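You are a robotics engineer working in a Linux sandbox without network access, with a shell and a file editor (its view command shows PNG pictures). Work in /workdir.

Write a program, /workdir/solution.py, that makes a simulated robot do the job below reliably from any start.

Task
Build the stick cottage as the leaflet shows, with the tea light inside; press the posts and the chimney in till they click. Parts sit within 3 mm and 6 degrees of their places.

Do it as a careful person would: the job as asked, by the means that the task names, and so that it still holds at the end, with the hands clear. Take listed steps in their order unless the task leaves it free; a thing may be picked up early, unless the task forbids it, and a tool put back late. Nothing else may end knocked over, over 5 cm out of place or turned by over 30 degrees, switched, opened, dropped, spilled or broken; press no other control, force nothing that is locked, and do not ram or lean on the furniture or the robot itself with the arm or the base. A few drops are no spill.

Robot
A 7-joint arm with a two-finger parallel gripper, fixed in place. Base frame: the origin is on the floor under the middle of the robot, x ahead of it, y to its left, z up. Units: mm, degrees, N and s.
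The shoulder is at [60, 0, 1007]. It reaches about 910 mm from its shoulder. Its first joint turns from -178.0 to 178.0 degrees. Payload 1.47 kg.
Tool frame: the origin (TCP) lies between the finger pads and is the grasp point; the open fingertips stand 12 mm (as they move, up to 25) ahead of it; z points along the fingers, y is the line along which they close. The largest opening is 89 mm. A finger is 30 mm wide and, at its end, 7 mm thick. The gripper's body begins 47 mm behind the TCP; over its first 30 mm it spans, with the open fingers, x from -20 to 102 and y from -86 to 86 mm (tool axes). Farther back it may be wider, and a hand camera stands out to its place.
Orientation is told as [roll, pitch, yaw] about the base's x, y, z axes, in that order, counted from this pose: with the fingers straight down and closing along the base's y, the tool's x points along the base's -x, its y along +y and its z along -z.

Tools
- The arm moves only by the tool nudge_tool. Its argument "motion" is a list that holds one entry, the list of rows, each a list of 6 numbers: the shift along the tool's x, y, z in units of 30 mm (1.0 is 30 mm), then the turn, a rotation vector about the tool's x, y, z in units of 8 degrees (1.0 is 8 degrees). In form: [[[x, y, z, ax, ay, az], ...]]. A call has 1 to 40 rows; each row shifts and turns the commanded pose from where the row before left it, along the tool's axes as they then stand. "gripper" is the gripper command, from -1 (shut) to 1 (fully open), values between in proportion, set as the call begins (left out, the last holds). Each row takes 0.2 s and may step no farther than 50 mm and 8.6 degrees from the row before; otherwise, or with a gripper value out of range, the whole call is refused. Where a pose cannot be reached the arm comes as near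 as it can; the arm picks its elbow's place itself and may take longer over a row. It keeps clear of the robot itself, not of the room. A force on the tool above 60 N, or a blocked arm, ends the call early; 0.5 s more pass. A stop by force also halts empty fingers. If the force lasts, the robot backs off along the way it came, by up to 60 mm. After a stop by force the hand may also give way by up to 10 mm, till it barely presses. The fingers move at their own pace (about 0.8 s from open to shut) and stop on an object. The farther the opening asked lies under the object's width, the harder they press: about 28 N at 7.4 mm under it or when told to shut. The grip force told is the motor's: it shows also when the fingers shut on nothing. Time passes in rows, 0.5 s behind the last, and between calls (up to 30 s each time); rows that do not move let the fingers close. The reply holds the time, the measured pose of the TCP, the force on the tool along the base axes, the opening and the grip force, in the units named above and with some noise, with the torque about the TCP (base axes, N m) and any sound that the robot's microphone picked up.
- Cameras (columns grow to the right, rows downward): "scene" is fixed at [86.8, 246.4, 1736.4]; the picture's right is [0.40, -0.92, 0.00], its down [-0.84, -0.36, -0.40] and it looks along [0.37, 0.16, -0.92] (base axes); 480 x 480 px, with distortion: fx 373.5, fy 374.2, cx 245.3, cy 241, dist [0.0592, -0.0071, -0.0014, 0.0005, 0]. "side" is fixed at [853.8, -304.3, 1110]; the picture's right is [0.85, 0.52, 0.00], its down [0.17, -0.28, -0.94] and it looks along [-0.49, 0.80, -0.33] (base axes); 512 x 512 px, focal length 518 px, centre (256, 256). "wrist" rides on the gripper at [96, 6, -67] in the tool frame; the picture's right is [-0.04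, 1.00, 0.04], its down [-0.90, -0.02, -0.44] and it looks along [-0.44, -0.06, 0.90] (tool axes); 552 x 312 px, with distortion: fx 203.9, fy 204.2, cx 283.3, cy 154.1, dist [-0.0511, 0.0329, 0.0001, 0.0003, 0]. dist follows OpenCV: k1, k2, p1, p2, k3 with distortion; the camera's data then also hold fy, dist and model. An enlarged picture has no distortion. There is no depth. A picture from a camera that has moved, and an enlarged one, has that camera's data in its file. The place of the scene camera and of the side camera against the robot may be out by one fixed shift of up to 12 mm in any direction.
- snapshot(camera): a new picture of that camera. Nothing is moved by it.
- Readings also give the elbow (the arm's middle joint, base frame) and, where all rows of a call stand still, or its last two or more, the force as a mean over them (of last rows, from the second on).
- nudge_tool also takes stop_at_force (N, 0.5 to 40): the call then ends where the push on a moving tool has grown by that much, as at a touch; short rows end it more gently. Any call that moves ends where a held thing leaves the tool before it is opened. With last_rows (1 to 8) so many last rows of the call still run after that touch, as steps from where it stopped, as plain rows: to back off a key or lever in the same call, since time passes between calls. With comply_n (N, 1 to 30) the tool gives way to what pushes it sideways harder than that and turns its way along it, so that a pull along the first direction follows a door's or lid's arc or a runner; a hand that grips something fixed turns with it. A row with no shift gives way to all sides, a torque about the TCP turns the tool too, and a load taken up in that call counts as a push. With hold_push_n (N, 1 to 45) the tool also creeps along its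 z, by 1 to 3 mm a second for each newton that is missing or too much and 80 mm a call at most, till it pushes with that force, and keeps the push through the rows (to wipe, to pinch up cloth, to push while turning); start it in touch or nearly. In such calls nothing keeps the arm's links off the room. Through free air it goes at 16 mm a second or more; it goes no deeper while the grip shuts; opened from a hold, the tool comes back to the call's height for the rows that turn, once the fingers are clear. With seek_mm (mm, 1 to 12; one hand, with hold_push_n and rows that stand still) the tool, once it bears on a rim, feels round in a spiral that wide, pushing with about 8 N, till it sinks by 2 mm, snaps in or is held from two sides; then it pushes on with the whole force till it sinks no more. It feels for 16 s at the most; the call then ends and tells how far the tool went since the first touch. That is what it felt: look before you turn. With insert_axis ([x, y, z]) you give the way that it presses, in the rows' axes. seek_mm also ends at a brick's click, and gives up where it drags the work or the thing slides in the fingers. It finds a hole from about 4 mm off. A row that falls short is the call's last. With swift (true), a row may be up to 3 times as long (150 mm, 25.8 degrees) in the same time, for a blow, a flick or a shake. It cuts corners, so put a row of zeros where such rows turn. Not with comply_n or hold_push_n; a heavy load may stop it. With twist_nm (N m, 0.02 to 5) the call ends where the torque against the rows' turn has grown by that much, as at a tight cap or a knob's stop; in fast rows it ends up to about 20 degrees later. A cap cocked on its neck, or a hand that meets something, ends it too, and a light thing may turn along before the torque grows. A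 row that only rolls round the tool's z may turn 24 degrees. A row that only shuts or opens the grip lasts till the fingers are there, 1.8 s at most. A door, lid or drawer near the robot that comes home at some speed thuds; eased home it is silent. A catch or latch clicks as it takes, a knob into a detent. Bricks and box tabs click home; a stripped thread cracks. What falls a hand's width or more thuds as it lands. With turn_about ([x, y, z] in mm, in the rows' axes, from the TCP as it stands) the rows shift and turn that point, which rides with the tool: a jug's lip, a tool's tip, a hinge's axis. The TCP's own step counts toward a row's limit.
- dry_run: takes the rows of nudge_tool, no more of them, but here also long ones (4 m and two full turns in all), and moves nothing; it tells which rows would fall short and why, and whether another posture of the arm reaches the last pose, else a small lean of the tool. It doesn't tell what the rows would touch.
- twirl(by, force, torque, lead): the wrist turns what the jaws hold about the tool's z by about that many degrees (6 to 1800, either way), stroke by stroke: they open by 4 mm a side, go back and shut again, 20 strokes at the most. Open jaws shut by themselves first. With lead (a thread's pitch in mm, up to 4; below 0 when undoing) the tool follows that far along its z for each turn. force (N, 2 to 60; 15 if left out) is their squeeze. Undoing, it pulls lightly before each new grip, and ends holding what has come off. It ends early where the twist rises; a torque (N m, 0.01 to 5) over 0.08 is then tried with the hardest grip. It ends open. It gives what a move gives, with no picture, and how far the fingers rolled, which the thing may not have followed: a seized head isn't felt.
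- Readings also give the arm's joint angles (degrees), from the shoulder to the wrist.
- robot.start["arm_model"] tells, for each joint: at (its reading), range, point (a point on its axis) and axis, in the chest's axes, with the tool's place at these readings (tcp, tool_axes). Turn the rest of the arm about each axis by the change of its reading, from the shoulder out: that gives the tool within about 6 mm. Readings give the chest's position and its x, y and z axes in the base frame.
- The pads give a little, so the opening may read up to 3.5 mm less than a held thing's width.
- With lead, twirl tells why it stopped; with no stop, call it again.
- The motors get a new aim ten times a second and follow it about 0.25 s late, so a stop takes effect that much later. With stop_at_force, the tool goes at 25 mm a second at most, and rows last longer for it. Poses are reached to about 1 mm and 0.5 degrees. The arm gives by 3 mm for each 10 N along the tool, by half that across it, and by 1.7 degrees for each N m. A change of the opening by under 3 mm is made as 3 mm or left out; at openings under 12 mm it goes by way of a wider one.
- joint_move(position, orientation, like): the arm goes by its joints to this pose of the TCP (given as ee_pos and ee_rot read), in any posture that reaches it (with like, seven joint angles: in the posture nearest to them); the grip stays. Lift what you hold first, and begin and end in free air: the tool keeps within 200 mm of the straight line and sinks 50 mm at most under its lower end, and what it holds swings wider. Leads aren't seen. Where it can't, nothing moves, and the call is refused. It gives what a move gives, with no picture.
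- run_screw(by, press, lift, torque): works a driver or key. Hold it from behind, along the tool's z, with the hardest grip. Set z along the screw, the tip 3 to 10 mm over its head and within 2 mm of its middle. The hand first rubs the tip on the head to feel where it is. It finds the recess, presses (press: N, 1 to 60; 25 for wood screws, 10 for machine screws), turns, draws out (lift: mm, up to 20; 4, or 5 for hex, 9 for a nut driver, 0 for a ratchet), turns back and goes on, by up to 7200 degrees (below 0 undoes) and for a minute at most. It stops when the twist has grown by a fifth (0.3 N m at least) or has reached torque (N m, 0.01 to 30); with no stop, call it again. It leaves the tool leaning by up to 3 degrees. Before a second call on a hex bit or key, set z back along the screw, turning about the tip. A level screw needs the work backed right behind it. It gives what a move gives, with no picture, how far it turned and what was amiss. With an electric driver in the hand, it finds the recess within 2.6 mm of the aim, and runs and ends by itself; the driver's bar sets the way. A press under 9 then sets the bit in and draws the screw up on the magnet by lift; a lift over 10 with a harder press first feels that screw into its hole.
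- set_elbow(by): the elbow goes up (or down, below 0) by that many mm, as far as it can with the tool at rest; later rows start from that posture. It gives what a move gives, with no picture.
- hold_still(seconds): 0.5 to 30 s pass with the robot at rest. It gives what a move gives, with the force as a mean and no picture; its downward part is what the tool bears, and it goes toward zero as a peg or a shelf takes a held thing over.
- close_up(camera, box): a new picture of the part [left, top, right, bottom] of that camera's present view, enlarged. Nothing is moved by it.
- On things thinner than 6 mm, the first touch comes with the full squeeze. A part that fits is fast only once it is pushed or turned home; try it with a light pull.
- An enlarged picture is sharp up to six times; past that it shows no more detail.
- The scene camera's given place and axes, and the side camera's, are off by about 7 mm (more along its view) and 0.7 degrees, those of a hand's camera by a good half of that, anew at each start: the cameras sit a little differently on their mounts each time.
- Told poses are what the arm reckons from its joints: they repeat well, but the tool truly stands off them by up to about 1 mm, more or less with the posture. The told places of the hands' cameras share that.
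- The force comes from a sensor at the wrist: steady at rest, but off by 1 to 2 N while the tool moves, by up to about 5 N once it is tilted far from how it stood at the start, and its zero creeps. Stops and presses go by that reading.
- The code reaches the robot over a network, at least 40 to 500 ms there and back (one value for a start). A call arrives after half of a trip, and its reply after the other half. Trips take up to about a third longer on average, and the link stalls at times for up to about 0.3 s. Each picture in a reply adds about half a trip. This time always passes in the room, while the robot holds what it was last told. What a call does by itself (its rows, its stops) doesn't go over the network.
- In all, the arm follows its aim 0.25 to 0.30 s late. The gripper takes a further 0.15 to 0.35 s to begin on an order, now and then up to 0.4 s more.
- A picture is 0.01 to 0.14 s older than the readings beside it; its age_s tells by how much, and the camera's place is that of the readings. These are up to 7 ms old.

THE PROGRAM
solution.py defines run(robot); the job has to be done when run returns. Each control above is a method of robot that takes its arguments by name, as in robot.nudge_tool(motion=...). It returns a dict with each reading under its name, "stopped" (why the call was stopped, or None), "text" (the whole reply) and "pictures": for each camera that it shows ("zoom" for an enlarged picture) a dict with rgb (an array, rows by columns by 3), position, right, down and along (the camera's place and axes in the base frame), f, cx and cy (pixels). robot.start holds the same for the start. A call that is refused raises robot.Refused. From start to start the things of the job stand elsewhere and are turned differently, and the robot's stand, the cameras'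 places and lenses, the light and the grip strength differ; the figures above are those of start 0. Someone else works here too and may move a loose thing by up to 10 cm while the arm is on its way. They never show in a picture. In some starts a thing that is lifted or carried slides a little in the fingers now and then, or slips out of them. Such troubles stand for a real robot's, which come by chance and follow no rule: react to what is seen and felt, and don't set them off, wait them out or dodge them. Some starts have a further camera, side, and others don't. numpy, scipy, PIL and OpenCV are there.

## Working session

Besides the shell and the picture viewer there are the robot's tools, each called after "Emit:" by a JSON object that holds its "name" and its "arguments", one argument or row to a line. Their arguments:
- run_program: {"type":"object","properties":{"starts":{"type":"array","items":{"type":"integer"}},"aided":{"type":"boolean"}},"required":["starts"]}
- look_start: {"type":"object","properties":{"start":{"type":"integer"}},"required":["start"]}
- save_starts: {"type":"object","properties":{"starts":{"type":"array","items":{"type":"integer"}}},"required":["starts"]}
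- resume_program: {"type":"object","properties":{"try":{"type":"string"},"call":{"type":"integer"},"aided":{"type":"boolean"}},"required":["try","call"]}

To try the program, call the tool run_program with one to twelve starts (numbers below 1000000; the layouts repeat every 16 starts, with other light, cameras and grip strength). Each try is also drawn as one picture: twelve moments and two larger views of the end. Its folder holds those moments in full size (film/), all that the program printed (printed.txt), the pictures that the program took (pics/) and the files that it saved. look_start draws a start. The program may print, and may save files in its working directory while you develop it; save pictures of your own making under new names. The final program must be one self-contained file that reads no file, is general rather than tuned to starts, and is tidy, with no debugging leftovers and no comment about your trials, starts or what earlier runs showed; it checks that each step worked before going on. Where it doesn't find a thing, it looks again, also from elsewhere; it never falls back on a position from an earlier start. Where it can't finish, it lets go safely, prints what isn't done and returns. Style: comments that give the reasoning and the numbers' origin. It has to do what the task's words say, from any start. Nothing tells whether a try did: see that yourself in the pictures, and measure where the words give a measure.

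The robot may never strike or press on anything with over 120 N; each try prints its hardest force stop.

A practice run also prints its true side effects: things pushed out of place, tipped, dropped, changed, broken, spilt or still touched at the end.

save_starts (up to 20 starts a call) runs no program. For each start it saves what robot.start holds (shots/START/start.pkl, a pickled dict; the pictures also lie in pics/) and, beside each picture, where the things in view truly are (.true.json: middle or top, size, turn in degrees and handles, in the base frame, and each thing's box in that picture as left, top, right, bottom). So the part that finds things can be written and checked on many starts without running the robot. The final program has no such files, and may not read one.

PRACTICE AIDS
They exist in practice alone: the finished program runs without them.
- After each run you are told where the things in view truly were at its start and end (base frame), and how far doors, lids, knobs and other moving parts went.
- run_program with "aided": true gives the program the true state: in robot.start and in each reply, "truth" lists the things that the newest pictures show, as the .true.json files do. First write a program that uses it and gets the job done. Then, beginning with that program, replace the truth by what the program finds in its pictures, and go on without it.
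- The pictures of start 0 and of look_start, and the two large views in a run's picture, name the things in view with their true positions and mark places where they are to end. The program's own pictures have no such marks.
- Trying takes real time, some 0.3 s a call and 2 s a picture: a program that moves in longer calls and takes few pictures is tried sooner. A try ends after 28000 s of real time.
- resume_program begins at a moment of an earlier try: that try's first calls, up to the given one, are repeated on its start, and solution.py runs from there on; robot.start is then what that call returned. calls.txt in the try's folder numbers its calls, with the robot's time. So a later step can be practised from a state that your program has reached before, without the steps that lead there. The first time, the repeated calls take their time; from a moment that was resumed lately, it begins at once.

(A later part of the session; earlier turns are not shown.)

```bash
cd /workdir && cat src/40_arm.py src/50_scene.py
```

```text
# ----------------------------------------------------------------------------
# The arm: its kinematics, and the robot's controls in terms of poses.
# ----------------------------------------------------------------------------

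HAND_DOWN = np.diag([-1.0, 1, -1])   # the tool's axes at zero roll, pitch and yaw
FULL_OPENING = 89.0
ROW_UNITS = np.array([30, 30, 30, 8, 8, 8.0])
MOST_ROWS = 40


class Mishap(Exception):
    """Something went otherwise than planned; the step in hand has to be thought over."""


class NoWay(Mishap):
    """The arm can't get where it should without touching something."""


class Hopeless(Exception):
    """Trying again won't help."""


def hand_facing(azimuth):
    """The tool's axes with the fingers straight down and the camera's side toward that azimuth."""
    return turn(0, 0, azimuth + 180)[:3, :3] @ HAND_DOWN


def line_to(start, goal, step=35.0, angle_step=7.0):
    """Poses along the straight way, one for each row."""
    whole = offset(start, goal)
    n = int(max(norm(whole[:3]) / step, norm(whole[3:]) / angle_step)) + 1
    return [nudged(start, whole * (i + 1) / n) for i in range(n)]


class Arm:
    def __init__(self, robot):
        self.robot = robot
        start, model = robot.start, robot.start["arm_model"]
        self.chest = pose(start["chest position"], np.array(start["chest axes"]).T)
        self.zero, self.pivots, self.hinges = (np.array(model[k], float) for k in ("at", "point", "axis"))
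        self.zero_tool = pose(model["tcp"], np.array(model["tool_axes"]).T)
        self.shoulder = apply(self.chest, self.pivots[0])
        self.limits = np.array(model["range"], float) + (8, -8)   # room for corrections
        self.limits[3, 0] = 38   # the elbow is straight at 23 degrees, and the arm gives up some 11 before
        self.clicks = 0
        self.read(start)
        self.aim = self.tool   # the commanded pose, from which rows are counted
        self.free_force = self.force   # the last reading with the hand touching nothing
        self.lens = start["pictures"]["wrist"]
        self.mount = inv(self.tool) @ View(self.lens).told
        self.correction = np.eye(4)   # from the wrist camera's told place to its true one
        self.balance = np.ones(3)     # gains that take out its colour cast

    def read(self, reply):
        self.tool = pose(reply["ee_pos"], Rotation.from_euler("xyz", reply["ee_rot"], True).as_matrix() @ HAND_DOWN)
        self.joints = np.array(reply["joint angles"], float)
        self.force = np.array(reply.get("mean force", reply["wrist_force"]), float)
        self.opening = float(reply["width"])
        self.stopped = reply["stopped"]
        self.listen(reply)
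        note_reply(self, reply)  #DBG

    def listen(self, reply):
        self.clicks += any(sound in str(reply.get("heard")) for sound in ("snap", "click"))

    def chain(self, joints):
        """The tool's pose, and each joint's place and axis, at these joint angles."""
        T, places, axes = self.chest, [], []
        for pivot, hinge, by in zip(self.pivots, self.hinges, np.radians(joints - self.zero)):
            places.append(T[:3, :3] @ pivot + T[:3, 3])
            axes.append(T[:3, :3] @ hinge)
            R = cv2.Rodrigues(hinge * by)[0]
            T = T @ pose(pivot - R @ pivot, R)
        return T @ self.zero_tool, np.array(places), np.array(axes)

    def wrist(self, T):
        """From the shoulder to the point on the tool's axis that lies 76 mm beside the wrist's pivot."""
        return T[..., :3, 3] - 247 * T[..., :3, 2] - self.shoulder

    def reaches(self, T):
        stretch = norm(self.wrist(T), axis=-1)
        return (260 < stretch) & (stretch < 722)

    def posture(self, T):
        """Joint angles with the elbow up that give this pose, or None."""
        for forearm_roll in (0, 80, -80) if self.reaches(T) else ():
            q = np.array([heading(self.wrist(T)), 20, 0, 90, forearm_roll, 60, 0.0])
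            q[6] = heading((inv(self.chain(q)[0]) @ T)[:3, 0])
            for _ in range(35):
                now, places, axes = self.chain(q)
                miss = offset(now, T)
                if norm(miss[:3]) < 0.3 and norm(miss[3:]) < 0.1:
                    q[[4, 6]] = (q[[4, 6]] + 180) % 360 - 180
                    if np.all((q >= self.limits[:, 0]) & (q <= self.limits[:, 1])) and abs(q[4]) < 135:
                        return q
                    break
                # A degree of turn counts as 4 mm. The upper arm's roll stays at zero: that is elbow up.
                J = np.c_[np.radians(np.cross(axes, now[:3, 3] - places)), 4 * axes].T * (np.arange(7) != 2)
                step = J.T @ np.linalg.solve(J @ J.T + 0.02 * np.eye(6), miss * (1, 1, 1, 4, 4, 4))
                q += step * min(1, 25 / np.abs(step).max())
                q[3] = max(q[3], 30)
        return None

    def rows(self, poses):
        rows, last = [], self.aim
        for T in poses:
            step = inv(last) @ T
            rows.append((np.r_[step[:3, 3], rotvec(step)] / ROW_UNITS).tolist())
            last = T
        return rows

    def can_follow(self, poses):
        sparse = poses[::-1][::len(poses) // MOST_ROWS + 1][::-1]
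        text = self.robot.dry_run(motion=[self.rows(sparse)])["text"]
        note('   dry:', text[:200]) if 'short' in text else None  #DBG
        return "would fall short: row" not in text

    def follow(self, poses, rest=1, opening=None, touch=None, loaded=False):
        """Run through the poses. Gives True if a touch of that many newtons, as asked for, ended the move."""
        extra = {} if opening is None else {"gripper": float(np.clip(2 * opening / FULL_OPENING - 1, -1, 1))}
        if touch is not None:
            extra["stop_at_force"] = float(touch)
        poses = list(poses) + [poses[-1]] * rest
        for first in range(0, len(poses), MOST_ROWS):
            batch = poses[first:first + MOST_ROWS]
            self.read(self.robot.nudge_tool(motion=[self.rows(batch)], **extra))
            # Counting the next rows from the measured pose makes up for this move's small miss.
            # Under load the arm stands off its aim by design, and that must not be made up for.
            self.aim = batch[-1] if loaded and not self.stopped else self.tool
            if touch is not None and "as much as was asked" in (self.stopped or ""):
                return True
            distance, turned = gap(batch[-1], self.tool)
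            if self.stopped or not loaded and (distance > 7 or turned > 3):
                raise Mishap(self.stopped or "the arm fell short of its aim")
        return False

    def move(self, goal, step=35.0, **how):
        return self.follow(line_to(self.aim, goal, step), **how)

    def poise(self, goal):
        """Come to rest at a pose near by in free air, to some tenths of a millimetre."""
        for _ in range(3):
            self.move(goal, step=8, rest=2)
            distance, turned = gap(goal, self.tool)
            if distance < 0.6 and turned < 0.4:
                break
        self.free_force = self.force

    def set_opening(self, opening):
        # The fingers begin up to 0.75 s late and take 0.8 s for the whole way; a call lasts 0.5 s past its rows.
        self.follow([self.aim], rest=2 + int(abs(opening - self.opening) / 20), opening=opening)

    def push(self, limit, lowest):
        """From a light touch, push straight down in small steps until a click, that force or that height
        of the TCP; then ease off. Gives True if the force was reached."""
        start, zero, clicks, drift = self.tool, self.free_force, self.clicks, np.zeros(3)
        outward = unit((start[:3, 3] - self.shoulder) * (1, 1, 0))
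        for _ in range(25):
            force = self.force - zero
            if force[2] > limit or self.clicks > clicks or self.tool[2, 3] < lowest:
                break
            # The arm gives by 1 mm for 1.8 N, and as it bends the hand tips and wanders outward by a quarter
            # of that, which drags the kit along. So lean against that, and follow what sideways force is left.
            aside = np.clip(force, -8, 8) * (1, 1, 0)
            drift += 0.03 * aside
            down = np.clip((limit + 1 - force[2]) / 1.8, 1, 3.5 if force[2] > 2 else 2)
            step = drift + 0.15 * aside - down * (UP + 0.2 * outward * (force[2] > 2))
            self.follow([nudged(self.aim, np.r_[step, offset(self.tool, start)[3:]])], rest=2, loaded=True)
        reached = self.force[2] - zero[2] > limit
        self.move(self.tool, step=8)
        return reached

    def swing(self, goal, posture):
        """Go by the joints, in free air."""
        angles = Rotation.from_matrix(goal[:3, :3] @ HAND_DOWN).as_euler("xyz", True)
        try:
            self.read(self.robot.joint_move(position=goal[:3, 3].tolist(), orientation=angles.tolist(),
                                            like=posture.tolist()))
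        except self.robot.Refused as refusal:
            raise NoWay(str(refusal)) from refusal
        self.aim = self.tool
        if self.stopped:
            raise Mishap(self.stopped)

    def enlarge(self, low=(0, 0), high=(1, 1)):
        """A new wrist picture of the part between these shares of the whole view's width and height."""
        size = np.tile(self.lens["rgb"].shape[1::-1], 2)
        reply = self.robot.close_up(camera="wrist", box=[int(round(v)) for v in np.r_[low, high] * size])
        self.listen(reply)
        note_picture(self, reply)  #DBG
        fingers = [(finger_shape(round(self.opening)), self.tool)]
        return View(reply["pictures"]["zoom"], self.correction, self.balance, fingers)

    def look(self, points, margin=8.0):
        """A wrist picture enlarged on these points, with a margin in mm."""
        size = np.array(self.lens["rgb"].shape[1::-1], float)
        local = apply(inv(self.tool @ self.mount @ self.correction), points)
        flat = np.clip(local[:, :2] / np.maximum(local[:, 2:], 20), -1.5, 1.5)
        r2 = np.sum(flat ** 2, axis=1, keepdims=True)
        k1, k2 = self.lens.get("dist", (0, 0))[:2]
        pixels = self.lens["f"] * flat * (1 + k1 * r2 + k2 * r2 ** 2) + (self.lens["cx"], self.lens["cy"])
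        pad = margin * self.lens["f"] / max(local[:, 2].mean(), 50)
        low, high = np.clip((pixels.min(0) - pad) / size, 0, 1), np.clip((pixels.max(0) + pad) / size, 0, 1)
        half = max(*(high - low), 1 / 6) / 2   # sharp up to six times
        middle = np.clip((low + high) / 2, half, 1 - half)
        return self.enlarge(middle - half, middle + half)

    def tiles(self):
        """Most of the view as four enlarged pictures: in the plain one thin parts lose their colour."""
        return [self.enlarge((x, y), (x + 0.43, y + 0.43)) for x in (0.08, 0.49) for y in (0, 0.4)]


# ----------------------------------------------------------------------------
# What stands where, and how the hand gets about without touching it.
# ----------------------------------------------------------------------------


@dataclass(eq=False)
class Part:
    name: str
    shape: Shape
    kind: Kind = None
    pose: np.ndarray = None   # None while it isn't known where the part is
    seated: bool = False
    clicked: bool = False
    last_seen: np.ndarray = None

    def lose(self):
        self.last_seen, self.pose = self.pose, None

    @property
    def middle(self):
        return apply(self.pose, self.shape.middle)

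    @property
    def corners(self):
        return apply(self.pose, self.shape.hull)


class Scene:
    def __init__(self, base_pose, scale):
        self.scale = scale
        self.base = Part("baseboard", baseboard_shape(scale), pose=base_pose, seated=True)
        self.kit = base_pose @ shift(0, -20 * scale, -16 * scale)   # stops hold the baseboard there
        self.holders = Part("holders", holders_shape(scale), pose=self.kit)
        self.levels = base_pose[2, 3] - scale * np.array([25, 16, 0])   # table, kit board, baseboard
        # In the order in which they are best looked for: large and plainly coloured ones first.
        stock = [(1, "roof", roof_shape(scale), ROOF)]
        stock += [(count, name, panel_shape(colour, scale), panel_kind(colour)) for count, name, colour in
                  ((1, "plain wall", "pink"), (2, "window panel", "teal"), (1, "door panel", "yellow"))]
        stock += [(1, "chimney", chimney_shape(scale), CHIMNEY), (1, "tea light", light_shape(scale), LIGHT),
                  (4, "post", post_shape(scale), POST), (2, "fence", fence_shape(scale), FENCE)]
        self.parts = [Part(*rest) for count, *rest in stock for _ in range(count)]
        # The leaflet leans back behind the kit board; this sheet lies before it wherever it stands there.
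        x, z = (a.ravel() for a in np.meshgrid(np.arange(-320, 321, 10), np.arange(0, 291, 10)))
        leaflet = np.c_[x, 185 + 0.45 * z, z]
        # A wall stands at the table's left end, 650 from the kit's middle.
        y, z = (a.ravel() for a in np.meshgrid(np.arange(-400, 401, 25), np.arange(0, 601, 25)))
        self.bounds = apply(self.kit, np.vstack([leaflet, np.c_[0 * y - 630, y, z]]))

    def floor(self, points, spread=0.0):
        """The height of the table, kit board or baseboard under each point."""
        height = np.full(len(points), self.levels[0])
        for T, half, level in ((self.kit, (440, 160), self.levels[1]), (self.base.pose, (95, 110), self.levels[2])):
            height[np.all(np.abs(apply(inv(T), points)[:, :2]) < self.scale * np.array(half) + spread, axis=1)] = level
        return height

    def in_work_area(self, points, margin=0.0):
        """Whether the points lie over the table about the kit, between its front edge and the leaflet."""
        x, y = apply(inv(self.kit), points)[:, :2].T
        return (np.abs(x) < 590 + margin) & (y > -205 - margin) & (y < np.where(np.abs(x) < 330, 168, 270) + margin)

    def things(self, *without):
        """(shape, pose) of all that is known, as it may hide things in a picture."""
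        return [(p.shape, p.pose) for p in (self.base, self.holders, *self.parts)
                if p.pose is not None and p not in without]

    def obstacles(self, *without):
        return np.vstack([self.bounds] + [apply(T, shape.skin) for shape, T in self.things(self.base, *without)])

    def ceiling(self, *without):
        """The height that no loose part exceeds, wherever someone may have put it since it was seen."""
        loose = [p for p in self.parts if not p.seated and p not in without]
        return self.levels[1] + max((np.ptp(p.shape.corners[:, 2]) for p in loose), default=0)

    def floor_room(self, tool, opening):
        """How far the hand stays over the floor."""
        points = apply(tool, hand_boxes(round(opening))[2])
        return np.min(points[:, 2] - self.floor(points, spread=2.0))


def room(points, tool, opening, enough=15.0):
    """The distance between the hand and the nearest of the points, up to enough."""
    middles, halves, edges = hand_boxes(round(opening))
    points = points[points[:, 2] > (edges @ tool[2, :3]).min() + tool[2, 3] - enough]
    local = (points - tool[:3, 3]) @ tool[:3, :3]
    local = local[np.all((local > edges.min(0) - enough) & (local < edges.max(0) + enough), axis=1)]
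    if not len(local):
        return enough
    outside = np.maximum(np.abs(local[:, None] - middles) - halves, 0)
    return min(enough, np.sqrt(np.einsum("ijk,ijk->ij", outside, outside).min()))


class Pilot:
    """Takes the hand, and what it holds, from place to place."""

    def __init__(self, arm, scene):
        self.arm, self.scene = arm, scene
        self.held, self.in_hand = None, None   # the part in the fingers and its pose in the tool frame

    def crossing(self, start, goal, q_start, q_goal):
        """A straight way on which the hand turns as the joints would turn it, so that the wrist
        goes round on the side where it has room. It starts and ends gently."""
        shares = np.linspace(0, 1, 13)
        turns = [self.arm.chain(q_start + (q_goal - q_start) * share)[0] for share in shares]
        miss = offset(turns[0], start)[3:], offset(turns[-1], goal)[3:]
        marks = [pose(start[:3, 3] + (goal - start)[:3, 3] * share,
                      (turn(*(miss[0] * (1 - share) + miss[1] * share)) @ T)[:3, :3]) for share, T in zip(shares, turns)]
        rows = np.cumsum([0] + [max(d / 40, a / 7.5, 1e-3) for d, a in map(gap, marks, marks[1:])])
        n = int(rows[-1]) + 2
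        paces = np.r_[0.5, np.ones(n - 2), 0.5]
        at = np.interp(np.cumsum(paces) / paces.sum() * rows[-1], rows, np.arange(13))
        return [nudged(marks[i], offset(marks[i], marks[i + 1]) * (a - i)) for a in at for i in [min(int(a), 11)]]

    def route(self, start, q_start, goal, opening, held=None, in_hand=None):
        """The lowest way (up, across, down) that passes 12 mm clear of everything, or None.
        Carrying low keeps a fall short, should the part slip out."""
        scene, points = self.scene, self.scene.obstacles(held)
        tree = cKDTree(points) if held else None
        distance, turned = gap(start, raised(goal, start[2, 3] - goal[2, 3]))
        ceiling = scene.ceiling(held) + 4 if distance > 25 or turned > 15 else -np.inf

        def clear(T, margin):
            hand = apply(T, hand_boxes(round(opening))[2])
            if hand[:, 2].min() < ceiling or scene.floor_room(T, opening) < margin or room(points, T, opening) < margin:
                return False
            if not held:
                return True
            skin = apply(T @ in_hand, held.shape.skin[::3])
            return (np.min(skin[:, 2] - np.maximum(scene.floor(skin, spread=margin) + 0.6 * margin, ceiling)) > 0
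                    and tree.query(skin, distance_upper_bound=margin)[0].min() > 0.8 * margin)

        def column_clear(T, top):
            return all(room(points, raised(T, h), opening) > 2 for h in np.arange(12, top - T[2, 3], 12))

        lowest = max(start[2, 3], goal[2, 3])
        for level in np.arange(lowest, max(lowest + 1, scene.levels[0] + 380), 15):
            a, b = raised(start, level - start[2, 3]), raised(goal, level - goal[2, 3])
            q_a = q_start if level - start[2, 3] < 1 else self.arm.posture(a)
            q_b = self.arm.posture(b)
            if level == lowest and q_b is None:   # far out, the arm reaches less high: slope down to the goal
                b, q_b = goal, self.arm.posture(goal)
            if level == lowest and q_a is None:
                a = start
            elif q_a is None:
                continue
            if q_b is None or not (clear(a, 10) and clear(b, 10)):
                continue
            across = self.crossing(a, b, q_start, q_b)
            dense = [T for p, q in zip([a] + across, across) for T in line_to(p, q, 12, 4)]
            if all(clear(T, 12) for T in dense[:-1]) and column_clear(start, a[2, 3]) and column_clear(goal, b[2, 3]):
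                return line_to(start, a) + across + line_to(b, goal, 30)
        return None

    def way_to(self, goal, opening=None, onward=()):
        """A clear way that the arm can follow, and go on from through the onward poses; or None."""
        arm = self.arm
        way = self.route(arm.aim, arm.joints, goal, max(arm.opening, opening or 0), self.held, self.in_hand)
        note('   no route') if way is None else None  #DBG
        return way if way is not None and arm.can_follow(way + list(onward)) else None

    def go(self, goal, opening=None, onward=()):
        """Move to a pose in free air; the fingers take the opening on the way."""
        way = self.way_to(goal, opening, onward)
        if way is None:   # the elbow wanders from move to move, and may have to be set anew
            self.go_round(goal, self.arm.opening)
            way = self.way_to(goal, opening, onward)
        if way is None:
            raise NoWay("there is no clear way for the arm")
        self.arm.follow(way, opening=opening)

    def go_round(self, goal, opening):
        """Take up the goal's posture by the joints, high over the kit and at an easy reach."""
        arm = self.arm

        def aloft(T):
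            wrist = T[:3, 3] - 247 * T[:3, 2]
            for reach in (450, 550, 380, 620):
                spot = arm.shoulder + reach * unit((wrist - arm.shoulder) * (1, 1, 0)) + 247 * T[:3, 2]
                high = pose((*spot[:2], self.scene.levels[0] + 340), T[:3, :3])
                if (q := arm.posture(high)) is not None:
                    return high, q
            raise NoWay("there is no clear way for the arm")

        if arm.aim[2, 3] < self.scene.levels[0] + 320:
            way = self.route(arm.aim, arm.joints, aloft(arm.aim)[0], opening, self.held, self.in_hand)
            if way is None:
                raise NoWay("there is no clear way up for the arm")
            arm.follow(way, rest=0)
        arm.swing(*aloft(goal))

    def viewpoints(self, target, azimuth, elevation, distance, centred, facing):
        """Clear poses that put the camera about there with the target in view, beside the fingers; best first."""
        arm, points = self.arm, self.scene.obstacles()
        # Slopes of the sight line in the tool's axes: the picture's middle lies at 0.49 toward the fingers.
        low, high = ((-0.55, -0.12), (-0.35, 0.12)) if centred else ((-0.62, -0.36), (-0.2, 0.36))
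        for aside, higher, farther in ((0, 0, 1), (20, 5, 1), (-20, 5, 1), (0, 10, 1.25), (45, 8, 1.1), (-45, 8, 1.1),
                                       (0, 20, 1.5), (90, 10, 1.3), (-90, 10, 1.3), (180, 0, 1.4)):
            sight = -(turn(0, 0, azimuth + aside) @ turn(0, -elevation - higher, 0))[:3, 0]
            options = []
            for side in np.arange(0, 360, 45) + azimuth + aside if facing is None else [facing]:
                R = hand_facing(side)
                local = sight @ R
                wanted = R @ unit([*np.clip(local[:2] / local[2], low, high), 1])
                lean = angle(wanted, sight)
                R = turn(*(unit(np.cross(wanted, sight)) * lean))[:3, :3] @ R
                T = pose(target - sight * distance * farther - R @ arm.mount[:3, 3], R)
                if self.scene.floor_room(T, FULL_OPENING) > 20 and room(points, T, FULL_OPENING, 20) >= 20:
                    if (q := arm.posture(T)) is not None and q[3] > 46:
                        options.append((np.abs(q - arm.joints).max() + 3 * lean, T))
            yield from (T for _, T in sorted(options, key=lambda option: option[0])[:2])

    def view_from(self, target, azimuth, elevation, distance, centred=False, facing=None):
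        """Bring the camera to look at the target from about that side. Gives False if the arm can't."""
        for T in self.viewpoints(target, azimuth, elevation, distance, centred, facing):
            if (way := self.way_to(T, FULL_OPENING)) is not None:
                self.arm.follow(way, opening=FULL_OPENING)
                return True
        return False

    def look_round(self, centre, distance):
        """Wide views of a place from four sides, beginning on the side where the camera is."""
        views = []
        for aside in np.array([65, 150, -150, -65]) * (1 if self.arm.joints[6] < 0 else -1):
            if self.view_from(centre, self.outward(centre) + aside, 54, distance, centred=True):
                views += self.arm.tiles()
        return views

    def outward(self, point):
        """The azimuth from the robot to that point."""
        return heading(point - self.arm.shoulder)
```

```bash
cd /workdir && cat src/60_setup.py src/70_finding.py
```

```text
# ----------------------------------------------------------------------------
# Finding the baseboard, and setting the wrist camera right on it.
# ----------------------------------------------------------------------------

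USUAL_SCALE = 0.955   # a first guess only: kits differ by a few percent


def largest_patch(view, colour):
    contours = cv2.findContours((view.mask(colour) > 0.5).astype(np.uint8), cv2.RETR_EXTERNAL, cv2.CHAIN_APPROX_NONE)[0]
    return max(contours, key=cv2.contourArea)[:, 0].astype(float) if contours else None


def spot_baseboard(view, shape):
    """The baseboard's pose from one view that shows all of it, or None."""
    patch = largest_patch(view, "green")
    if patch is None or len(patch) < 100:
        return None
    # Laid on any level plane the patch is a rectangle; its size there tells how far down the true plane is.
    level = view.on_level(patch, view.eye[2] - 300)
    middle, sides, yaw = cv2.minAreaRect(level[:, :2].astype(np.float32))
    stretch = np.sum((shape.high - shape.low)[:2]) / max(sum(sides), 1)
    middle = view.eye + (np.array([*middle, view.eye[2] - 300]) - view.eye) * stretch
    fits = [fit(shape, pose(middle) @ turn(0, 0, yaw + quarter), [view], slack=(10, 10, 20, 1, 1, 5),
                reaches=(8, 4, 2, 1)) for quarter in (0, 90, 180, 270)]
    T, share = max(fits, key=lambda f: f[1])
    return T if share > 0.65 else None


def find_baseboard(arm):
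    """Look down from high up: first toward the green that the scene camera shows, then all round."""
    size = arm.robot.start["pictures"]["scene"]["rgb"].shape
    overview = View(arm.robot.close_up(camera="scene", box=[0, 0, size[1], size[0]])["pictures"]["zoom"])
    patch = largest_patch(overview, "green")
    pixel = overview.size / 2 if patch is None else patch.mean(0)
    toward = heading(overview.on_level(pixel, arm.shoulder[2] - 260)[0] - arm.shoulder)   # at about a table's height
    shape = baseboard_shape(USUAL_SCALE)
    for aside, reach in itertools.product((0, -35, 35, -70, 70), (440, 330)):
        azimuth = toward + aside
        place = arm.shoulder + turn(0, 0, azimuth)[:3, 0] * reach + 120 * UP
        T = pose(place, hand_facing(azimuth)) @ turn(0, 20, 0)   # tipped so that the camera looks down
        if (q := arm.posture(T)) is None:
            continue
        try:
            arm.swing(T, q)
        except NoWay:
            continue
        view = arm.enlarge()
        if (found := spot_baseboard(view, shape)) is not None:
            scene = Scene(pose(found[:3, 3]) @ turn(0, 0, heading(found[:3, 0])), USUAL_SCALE)
            arm.balance = colour_balance(view, scene)
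            return scene
    raise Mishap("the baseboard is nowhere to be seen")


def colour_balance(view, scene):
    """Gains that give the kit board beside the baseboard its own bluish grey, as it shows next to white."""
    spots = [(x, y, 0) for x in range(-135, 136, 9) for y in range(-153, 154, 9) if abs(x) > 108 or y < -105]
    pixels = view.project(apply(scene.kit, np.array(spots) * scene.scale))
    colours = sample(view.rgb, pixels[view.holds(pixels)][None])[0]
    return np.array([0.935, 1, 1.04]) / np.median(colours / np.maximum(colours[:, 1:2], 1), axis=0)


def feel_lawn(pilot):
    """The baseboard's height, by a light touch with the shut fingertips where a picture shows bare lawn."""
    arm, scene = pilot.arm, pilot.scene
    view = arm.look(scene.base.corners)
    spots = apply(scene.base.pose, np.array([(0, 75, 0), (55, 28, 0), (-55, 28, 0)]) * scene.scale)
    bare = sample(view.mask("green"), view.project(spots[:, None] + lathe((7, 0), (14, 0), (21, 0)))).mean(1)
    spot = spots[bare.argmax()]
    T = pose(spot + fingertip(0) * UP, hand_facing(pilot.outward(spot)))
    pilot.go(raised(T, 130), opening=0)
    arm.move(raised(T, 10))
    if not arm.move(raised(T, -8), step=2, touch=3):
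        raise Mishap("the baseboard isn't felt where it is seen")
    height = arm.tool[2, 3] - fingertip(0)
    arm.move(raised(T, 130))
    return height


def calibrate(arm, guess):
    """The wrist camera's told place is some 4 mm out, and the sockets allow little more than 1. Views of
    the baseboard from all round and one touch give its true place, the baseboard's pose and the kit's scale."""
    pilot, shape, rough = Pilot(arm, guess), guess.base.shape, guess.base.pose
    outward, matches = pilot.outward(rough[:3, 3]), []
    # Turning the hand shows where the camera sits on it; shifting it unturned, sideways and up, shows the scale.
    # The distances keep the fingertips over the tallest parts, which aren't located yet.
    for facing, aside, elevation, distance in (
            (0, 180, 80, 430), (-110, 180, 70, 430), (-110, 180, 55, 300), (-110, -50, 50, 310), (0, -90, 50, 310),
            (0, 180, 58, 300), (0, 0, 65, 260), (0, 90, 50, 310), (110, 50, 50, 310), (110, 180, 55, 300),
            (110, 180, 70, 430)):
        if not pilot.view_from(rough[:3, 3], outward + aside, elevation, distance, facing=outward + facing):
            continue
        view = arm.look(guess.base.corners, 18)
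        T = spot_baseboard(view, shape)
        if T is not None:
            line = outline(view, shape, T, spacing=4)
            found, quality = find_edges(view, line, T, 2)
            matches.append((view, line, found, quality * view.grain(T[:3, 3])))
    if len(matches) < 5:
        raise Mishap("the baseboard shows too badly to measure it")
    # Unknowns, with how far each may be expected off: the baseboard's pose, the camera's, the scale,
    # and for each view what the arm's reckoning of its own pose is out by.
    spread = np.r_[30, 30, 30, 0.01, 0.01, 5, 4, 4, 4, 0.5, 0.5, 0.5, 0.05, ([0.4] * 3 + [0.06] * 3) * len(matches)]

    def misses(x, height):
        T, correction, rows = nudged(rough, x[:6]), nudged(np.eye(4), x[6:12]), []
        for (view, line, found, weight), error in zip(matches, x[13:].reshape(-1, 6)):
            view.camera = nudged(view.told, error) @ correction
            points = apply(T if height is None else raised(T, height - T[2, 3]), line.points * (1 + x[12]))
            rows.append(np.sum((view.project(points) - found) * line.normals, axis=1) * weight)
        return np.r_[np.arcsinh(np.concatenate(rows) / 0.5), x / spread]   # false edges count for less

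    def solve(x, height=None):
        x = least_squares(misses, x, x_scale=spread, args=(height,), ftol=1e-5).x
        if height is not None:
            x[2] = height - rough[2, 3]
        note('calibration', x[:13], 'scale', str(USUAL_SCALE * (1 + x[12]))[:6], 'mad', 0.3 * np.median(np.abs(misses(x, height))))  #DBG
        arm.correction = nudged(np.eye(4), x[6:12])
        return x, Scene(nudged(rough, x[:6]), USUAL_SCALE * (1 + x[12]))

    x, seen = solve(np.zeros(len(spread)))
    return solve(x, feel_lawn(Pilot(arm, seen)))[1]


# ----------------------------------------------------------------------------
# Finding loose parts, however they lie, in views from several sides.
# ----------------------------------------------------------------------------


def paint_cue(view, colour, known, level):
    """Two layers: where the paint shows and no known thing accounts for it, and where the view is free and near."""
    like = view.mask(colour).copy()
    if colour in ("wood", "white"):
        # The table and the floor have these colours too, but over wide and even areas.
        value, grain = view.rgb.max(2), 1.2 * (view.eye[2] - level) / view.f
        window = np.ones((int(6 / grain) * 2 + 1,) * 2, np.uint8)
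        contrast = 1 - cv2.erode(value, window) / (cv2.dilate(value, window) + 1)
        like *= ramp(contrast, 0.18, 0.35) if colour == "wood" else ramp(contrast, 0.05, 0.12)
    taken = view.silhouette([apply(T, corners) for shape, T in known
                             for paint, corners in zip(shape.colours, shape.solids) if paint == colour])
    like[taken] *= 0.35
    free = ~view.silhouette([apply(T, corners) for shape, T in view.hand for corners in shape.solids])
    free[[0, -1]] = free[:, [0, -1]] = False
    pixels = np.dstack(np.meshgrid(*[(np.arange(16) + 0.5) / 16 * n for n in view.size])).reshape(-1, 2)
    near = ramp(norm(view.on_level(pixels, level) - view.eye, axis=1), 640, 440).reshape(16, 16)
    free = free * cv2.resize(near, tuple(view.size))
    return np.float32(np.dstack([like * free, free]))


def coverage(views, cues, points):
    """For each row of points, the share that shows in the paint. Fewer than two views don't count in full."""
    sums, middles = np.zeros((len(points), 2)), points.mean(1)
    for view, cue in zip(views, cues):
        rows = view.holds(view.project(middles), -0.25 * view.f)
        if rows.any():
            sums[rows] += sample(cue, view.project(points[rows])).mean(1)
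    return sums[:, 0] / np.maximum(sums[:, 1] + 0.3, 2.3)


@lru_cache(maxsize=None)
def painted_points(shape, colour, count=60):
    """Points spread evenly over those faces of the shape that have the paint, drawn in a little."""
    points = Shape([(colour, c) for c, paint in zip(shape.solids, shape.colours) if paint == colour]).skin
    points = points[shape.depth(points) > -0.1]
    chosen, distance = [], norm(points - points.mean(0), axis=1)
    for _ in range(count):
        chosen.append(points[distance.argmax()])
        distance = np.minimum(distance, norm(points - chosen[-1], axis=1))
    return 0.9 * np.array(chosen) + 0.1 * points.mean(0)


def likely_poses(part, views, scene, centre, reach):
    """Poses within reach of the centre at which all views show the part's paint, each with that share.
    For every way of lying, random ones are tried, and the best are shaken, less and less, into place."""
    kind, random = part.kind, np.random.default_rng(0)
    cues = [paint_cue(view, kind.colour, scene.things(part), scene.levels[1]) for view in views]
    model = painted_points(part.shape, kind.colour) - part.shape.middle
    hull = part.shape.hull - part.shape.middle

    x, y = (a.ravel() for a in np.meshgrid(*[np.arange(-reach, reach, 6.0)] * 2))
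    ground = (centre + np.c_[x, y, 0 * x])[np.hypot(x, y) < reach]
    ground = ground[scene.in_work_area(ground)]
    ground[:, 2] = scene.floor(ground)
    seeds = np.vstack([ground + h * UP for h in np.arange(3, 20 + 1.2 * part.shape.radius, 9)])
    likeness = coverage(views, cues, seeds[:, None])
    if not np.any(likeness > 0.2):
        return []

    def merit(R, at):
        lowest = at[:, 2] + (R[:, 2] @ hull.T).min(1)
        sunk, afloat = scene.levels[0] - 1 - lowest, lowest - scene.floor(at) - 3
        return (coverage(views, cues, at[:, None] + model @ R.transpose(0, 2, 1)) * scene.in_work_area(at, 15)
                - 0.03 * np.maximum(sunk, 0) - 0.003 * np.maximum(afloat, 0))

    def best_apart(R, at, score, count, apart):
        """The best tries that differ in place or in how the part's bulk lies."""
        bulk = (R @ np.cov(model.T) @ R.transpose(0, 2, 1)).reshape(-1, 9) / model.std()
        marks, left, chosen = np.c_[at, bulk / 2, R[:, :, 2] * 10], score.copy(), []
        for _ in range(count):
            chosen.append(left.argmax())
            left[norm(marks - marks[chosen[-1]], axis=1) < apart] = -9
        return R[chosen], at[chosen], score[chosen]

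    found, count = [], 2500
    for rest in [UPRIGHT, *kind.rests, None]:   # None: leaning any way
        if rest is None:
            R = Rotation.from_quat(random.normal(size=(count, 4))).as_matrix()
        else:
            R = Rotation.from_rotvec(np.outer(random.uniform(0, 2 * np.pi, count), UP)).as_matrix() @ rest[:3, :3]
        at = seeds[random.choice(len(seeds), count, p=likeness ** 6 / np.sum(likeness ** 6))]
        at = at - np.einsum("nij,nj->ni", R, model[random.integers(len(model), size=count)])
        at[:, 2] = scene.floor(at) - (R[:, 2] @ hull.T).min(1)
        R, at, score = best_apart(R, at, merit(R, at), 12, 10)
        for size in np.geomspace(5, 0.8, 12):
            jolts = random.normal(size=(12, 24, 6)) * size * random.random((12, 24, 1))
            jolts[:, 0] = 0
            jolts[..., 2:5] *= rest is None
            turns = Rotation.from_rotvec(jolts[..., 3:].reshape(-1, 3) * 1.5 / part.shape.radius).as_matrix()
            R, at = turns @ R.repeat(24, axis=0), (at[:, None] + jolts[..., :3]).reshape(-1, 3)
            score = merit(R, at)
            best = np.arange(12) * 24 + score.reshape(-1, 24).argmax(1)
            R, at, score = R[best], at[best], score[best]
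        for axes, middle, painted in zip(*best_apart(R, at, score, 3, 14)):
            T = pose(middle, axes) @ pose(-part.shape.middle)
            if not any(np.allclose(T, other) for other, _ in found):
                found.append((T, painted))
    enough = max(0.15, 0.7 * max(painted for _, painted in found))
    return [(T, painted) for T, painted in found if painted > enough]


def unrest(part, T):
    """By how many degrees the part leans out of the nearest way in which it can lie on a level top."""
    return min(angle(T[2, :3], (rest @ spin)[2, :3]) for rest in [UPRIGHT, *part.kind.rests] for spin in part.kind.spins)


def spot(part, views, scene, centre, reach, hunches=()):
    """The part's likeliest pose in these views, by paint and then by outline, and how well it shows (0 to 1)."""
    about_middle = pose(part.shape.middle)

    def tried(T, painted):
        middle = apply(T, part.shape.middle)
        near = sorted((v for v in views if v.holds(v.project(middle), -20)), key=lambda v: v.grain(middle))[:7]
        T, share = fit(part.shape, T, near, scene.things(part), (4, 4, 4, 8, 8, 15), (4, 3, 2, 1))
        note('   cand', part.name, apply(inv(scene.kit), middle).round(), round(angle(T[:3, 2], UP)), painted, share)  #DBG
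        return T, painted, np.sqrt(painted * share) - 0.05 * ramp(unrest(part, T), 10, 40)

    found = []
    for T, painted in [(T, 0.7) for T in hunches] + likely_poses(part, views, scene, centre, reach):
        found.append(tried(T, painted))
        if found[-1][2] > 0.68:   # wrong poses stay under 0.6
            break
    if not found:
        return None, 0.0
    # The paint hardly tells which end is which, or how a post is turned about its length.
    for turns in ([ON_HEAD], [turn(0, 0, 30), turn(0, 0, 60)] if part.kind is POST else []):
        T, painted, _ = max(found, key=lambda f: f[2])
        found += [tried(T @ about_middle @ Q @ inv(about_middle), painted) for Q in turns]
    T, _, quality = max(found, key=lambda f: f[2])
    return T, quality
```

```bash
cd /workdir && cat src/75_planning.py src/90_run.py
```

```text
# ----------------------------------------------------------------------------
# Choosing how to take a part so that the same hold can put it where it belongs.
# ----------------------------------------------------------------------------

PAD_HALF_WIDTH = 15.5
LEAST_ROOM = 2.0    # between the hand and other things
FLOOR_ROOM = 1.2    # between the fingertips and what a part lies on
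EASY = 55.0         # the cost up to which a plan needs no second thought; standing a part up costs about 35


@dataclass
class Plan:
    taking: np.ndarray   # the tool's pose in the part's frame as the fingers close
    hold: np.ndarray     # the same once the part has turned to the pads
    approach: float      # the opening with which the hand comes
    width: float         # of the part between the pads
    spin: np.ndarray     # which of the part's like-looking turns goes to the goal
    short: float         # how far over the goal the hand has to let go
    release: float       # the opening with which it leaves
    cost: float


def backed_off(tool, distance):
    """The tool drawn back from a part, as nearly upward as the fingers on both sides of it allow."""
    across = tool[:3, 1]
    away = unit(UP - across[2] * across) if abs(across[2]) < 0.7 else -tool[:3, 2]
    return pose(away * distance) @ tool


def levelled(part, T):
    """The same pose for a round part, but spun so that its y is level."""
    if part.kind.folds != ROUND or abs(T[2, 2]) > 0.99:
        return T
    return T @ turn(0, 0, heading(T[2, :3]))


def holds(kind, scale):
    """(cost, width, taking, hold) for each grip, side of approach and place on the pads."""
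    for grip, swing in itertools.product(kind.grips, range(-165, 181, 15)):
        ahead = turn(*grip.axis * swing)[:3, :3] @ -UP
        centred = pose(np.array(grip.anchor) * scale, np.c_[np.cross(grip.axis, ahead), grip.axis, ahead])
        width = grip.width * scale
        for bite, inset, side in itertools.product({grip.bite, 8, 5, 3, grip.least}, (PAD_HALF_WIDTH, 11, 8, 5, 3), (1, -1)):
            if grip.least <= bite <= grip.bite and inset >= grip.least and (side == 1 or inset < PAD_HALF_WIDTH):
                cost = grip.cost + 30 * (1 / max(bite, 2) - 1 / grip.bite) + 30 * (1 / inset - 1 / PAD_HALF_WIDTH)
                on_pads = shift(side * (PAD_HALF_WIDTH - inset), 0, bite - fingertip(width))
                for askew in range(-grip.askew, grip.askew + 1, 3) if bite == grip.bite else [0]:
                    yield cost + 1.5 * abs(askew), width, centred @ turn(askew, 0, 0) @ on_pads, centred @ on_pads


def slant(tool):
    return np.degrees(np.arccos(np.clip(-tool[..., 2, 2], -1, 1)))


def strain(joints):
    """A cost for a wrist turned near its end, a wrist near straight or an elbow near straight."""
    return 0.2 * max(0, abs(joints[6]) - 135) + 0.3 * max(0, 20 - joints[5]) + 0.3 * max(0, 55 - joints[3])


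class Planner:
    def __init__(self, arm, scene, part, shunned=()):
        self.arm, self.scene, self.part = arm, scene, part
        self.shunned = shunned   # tool poses that have been tried in vain
        self.points = scene.obstacles(part)
        self.holds = list(holds(part.kind, scene.scale))
        self.spins = np.array(part.kind.spins)
        self.berths, self.postures = {}, {}

    def berth(self, tool, width, spare):
        """If the hand has room at this pose to open and to leave upward: (cost, opening)."""
        if (key := (tool.round(1).tobytes(), spare)) in self.berths:
            return self.berths[key]
        near = self.points[np.all(np.abs(self.points - tool[:3, 3] + 110 * tool[:3, 2]) < 230, axis=1)]
        options = []
        if not any(distance < 25 and turned < 12 for distance, turned in (gap(tool, T) for T in self.shunned)):
            for play in (3, 0.7 * spare, spare):   # on each side of the part
                opening = min(width + 2 * play, FULL_OPENING)
                if (min(self.scene.floor_room(tool, w) for w in (width, opening)) < FLOOR_ROOM
                        or room(near, tool, opening, 3) < LEAST_ROOM):
                    break
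                free = min(room(near, backed_off(tool, d), opening, 8) for d in (0, 10, 20, 35, 55, 80))
                if free < LEAST_ROOM:
                    break
                options.append((40 * (1 / free - 1 / 8) + 40 * (1 / play - 1 / spare), opening))
        return self.berths.setdefault(key, min(options, default=None))

    def posture(self, tool):
        """Joint angles for this pose if the arm can also lift from there, or None."""
        if (key := tool.round(1).tobytes()) not in self.postures:
            lifts = self.arm.posture(raised(tool, 100)) is not None
            self.postures[key] = self.arm.posture(tool) if lifts else None
        return self.postures[key]

    def plan(self, start, goal, may_drop, dearest=np.inf):
        """The cheapest way to bring the part from one pose to another in one hold, or None.
        An upright hand, a full bite, room all round and joints far from their ends are cheap."""
        starts, goals = levelled(self.part, start) @ self.spins, levelled(self.part, goal) @ self.spins
        options = []
        for cost, width, taking, hold in self.holds:
            picks, places = starts @ taking, goals @ hold
            picks = picks[(slant(picks) < 80) & (np.abs(picks[:, 2, 1]) < 0.55) & self.arm.reaches(picks)]
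            fitting = (slant(places) < 92) & (np.abs(places[:, 2, 1]) < 0.2) & self.arm.reaches(places)
            if len(picks) and fitting.any():
                cost += slant(places[fitting]).min() ** 2 / 150
                options.append((cost + slant(picks).min() ** 2 / 150, cost, width, taking, hold, picks, goals[fitting]))
        best, drops = None, [short for short in (0, 1.5, 3, 6, 12, 24, 48) if short <= may_drop]
        for least, cost, width, taking, hold, picks, ends in sorted(options, key=lambda option: option[0]):
            if least > dearest - 2:
                break
            takes = [(T, *berth) for T in picks if (berth := self.berth(T, width, 9))]
            if not takes or room(self.part.shape.skin, hold, width + 6, 2) < 1:   # the part itself may be in the way
                continue
            puts = []
            for end in ends:
                for short in drops:
                    if berth := self.berth(raised(end @ hold, short), width, 5):
                        puts.append((end, short, *berth))
                        break
            for (T, take_cost, approach), (end, short, put_cost, release) in itertools.product(takes, puts):
                total = cost + slant(T) ** 2 / 150 + take_cost + put_cost + 3 * np.sqrt(short)
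                if total > dearest or (q := self.posture(T)) is None or (p := self.posture(end @ hold)) is None:
                    continue
                total += strain(q) + strain(p) + np.abs(q - p).max() / 60
                if total < dearest:
                    spun, dearest = inv(start) @ T @ inv(taking), total
                    best = Plan(spun @ taking, spun @ hold, approach, width, inv(goal) @ end @ inv(spun), short, release, total)
        return best

    def free_spots(self, count=2):
        """Level places at an easy reach with the most room round them."""
        scene, reach = self.scene, self.part.shape.radius + 8
        x, y = (a.ravel() for a in np.meshgrid(np.arange(-420, 421, 15.0), np.arange(-120, 121, 15.0)))
        spots = apply(scene.kit, np.c_[x, y, 0 * x])
        spots = spots[(scene.floor(spots, reach) == scene.levels[1]) & (scene.floor(spots, -reach) == scene.levels[1])]
        tall = self.points[self.points[:, 2] > scene.levels[1] + 22]
        free, airy = (cKDTree(points[:, :2]).query(spots[:, :2])[0] for points in (self.points, tall))
        merit = np.minimum(free, reach + 20) + 0.4 * np.minimum(airy, 150) - 0.1 * np.abs(norm(spots - self.arm.shoulder, axis=1) - 600)
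        merit[free < reach] = -np.inf
        while count and merit.size and merit.max() > -np.inf:
            yield (best := spots[merit.argmax()])
            merit[norm(spots - best, axis=1) < 120], count = -np.inf, count - 1

    def waystations(self):
        """Poses in which the part can be put down safely: in a free holder, or lying on the kit board."""
        scene, part = self.scene, self.part
        for place in part.kind.holders:
            T = scene.kit @ pose(np.array(place) * scene.scale)
            neighbours = [apply(P, shape.skin) for shape, P in scene.things(scene.base, scene.holders, part)]
            if all(part.shape.depth(apply(inv(T), points)).min() > 4 for points in neighbours):
                yield T
        for at, rest, yaw in itertools.product(self.free_spots(), part.kind.steady, (0, 45, -45, 90, -90, 135, -135, 180)):
            T = turn(0, 0, heading(at - self.arm.shoulder) - 90 + yaw) @ rest @ pose(-part.shape.middle)
            yield pose(at - UP * apply(T, part.shape.hull)[:, 2].min()) @ T

    def detour(self, start, goal, may_drop):
        """Where no one hold will do: a place to put the part down and take it anew, and the plan to get there."""
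        best, dearest = None, 130.0
        for station in self.waystations():
            there = self.plan(start, station, 3, dearest - 5)
            onward = there and self.plan(station, goal, may_drop, min(dearest - there.cost, EASY))
            if onward:
                best, dearest = (station, there), there.cost + onward.cost
                if dearest < EASY:
                    break
        return best


# ----------------------------------------------------------------------------
# The job.
# ----------------------------------------------------------------------------


@dataclass
class Step:
    number: int   # on the leaflet
    part: str
    place: tuple  # of the part's origin on its host
    yaw: float = 0.0
    host: str = "baseboard"

    def __str__(self):
        return f"step {self.number} ({self.part})"


# The leaflet's first step, the baseboard, lies ready.
STEPS = [*(Step(2, "post", (*at, 0)) for at in SOCKETS),
         Step(3, "tea light", (*RECESS, -8)),
         Step(4, "plain wall", (0, 88, 0)),
         *(Step(5, "window panel", (x, 28, 0), yaw=90) for x in (60, -60)),
         Step(6, "door panel", (0, -32, 0)),
         Step(7, "roof", (*RECESS, 83.5)),
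         Step(8, "chimney", (0, 0, 70.5), host="roof"),
         *(Step(9, "fence", (*at, -12)) for at in SLOTS)]


def run(robot):
    robot = Counted(robot)  #DBG
    arm, to_do = Arm(robot), list(STEPS)
    try:
        builder = Builder(arm, calibrate(arm, find_baseboard(arm)))
        keep('scene', base=builder.scene.base.pose, scale=builder.scene.scale, start={k: v for k, v in robot.start.items() if k != 'pictures'}, lens=dict(arm.lens))  #DBG
        builder.survey()
        while to_do:
            builder.carry_out(to_do[0])
            del to_do[0]
        builder.pilot.view_from(builder.scene.base.middle, builder.pilot.outward(builder.scene.base.middle) + 150, 50, 400)
        arm.enlarge()  #DBG
        print("The cottage is built.")
    except (Mishap, Hopeless) as trouble:
        print(f"Stopped: {trouble}. Not done: {', '.join(map(str, to_do))}.")
        note(traceback.format_exc())  #DBG
    except Exception: note(traceback.format_exc())  #DBG
```

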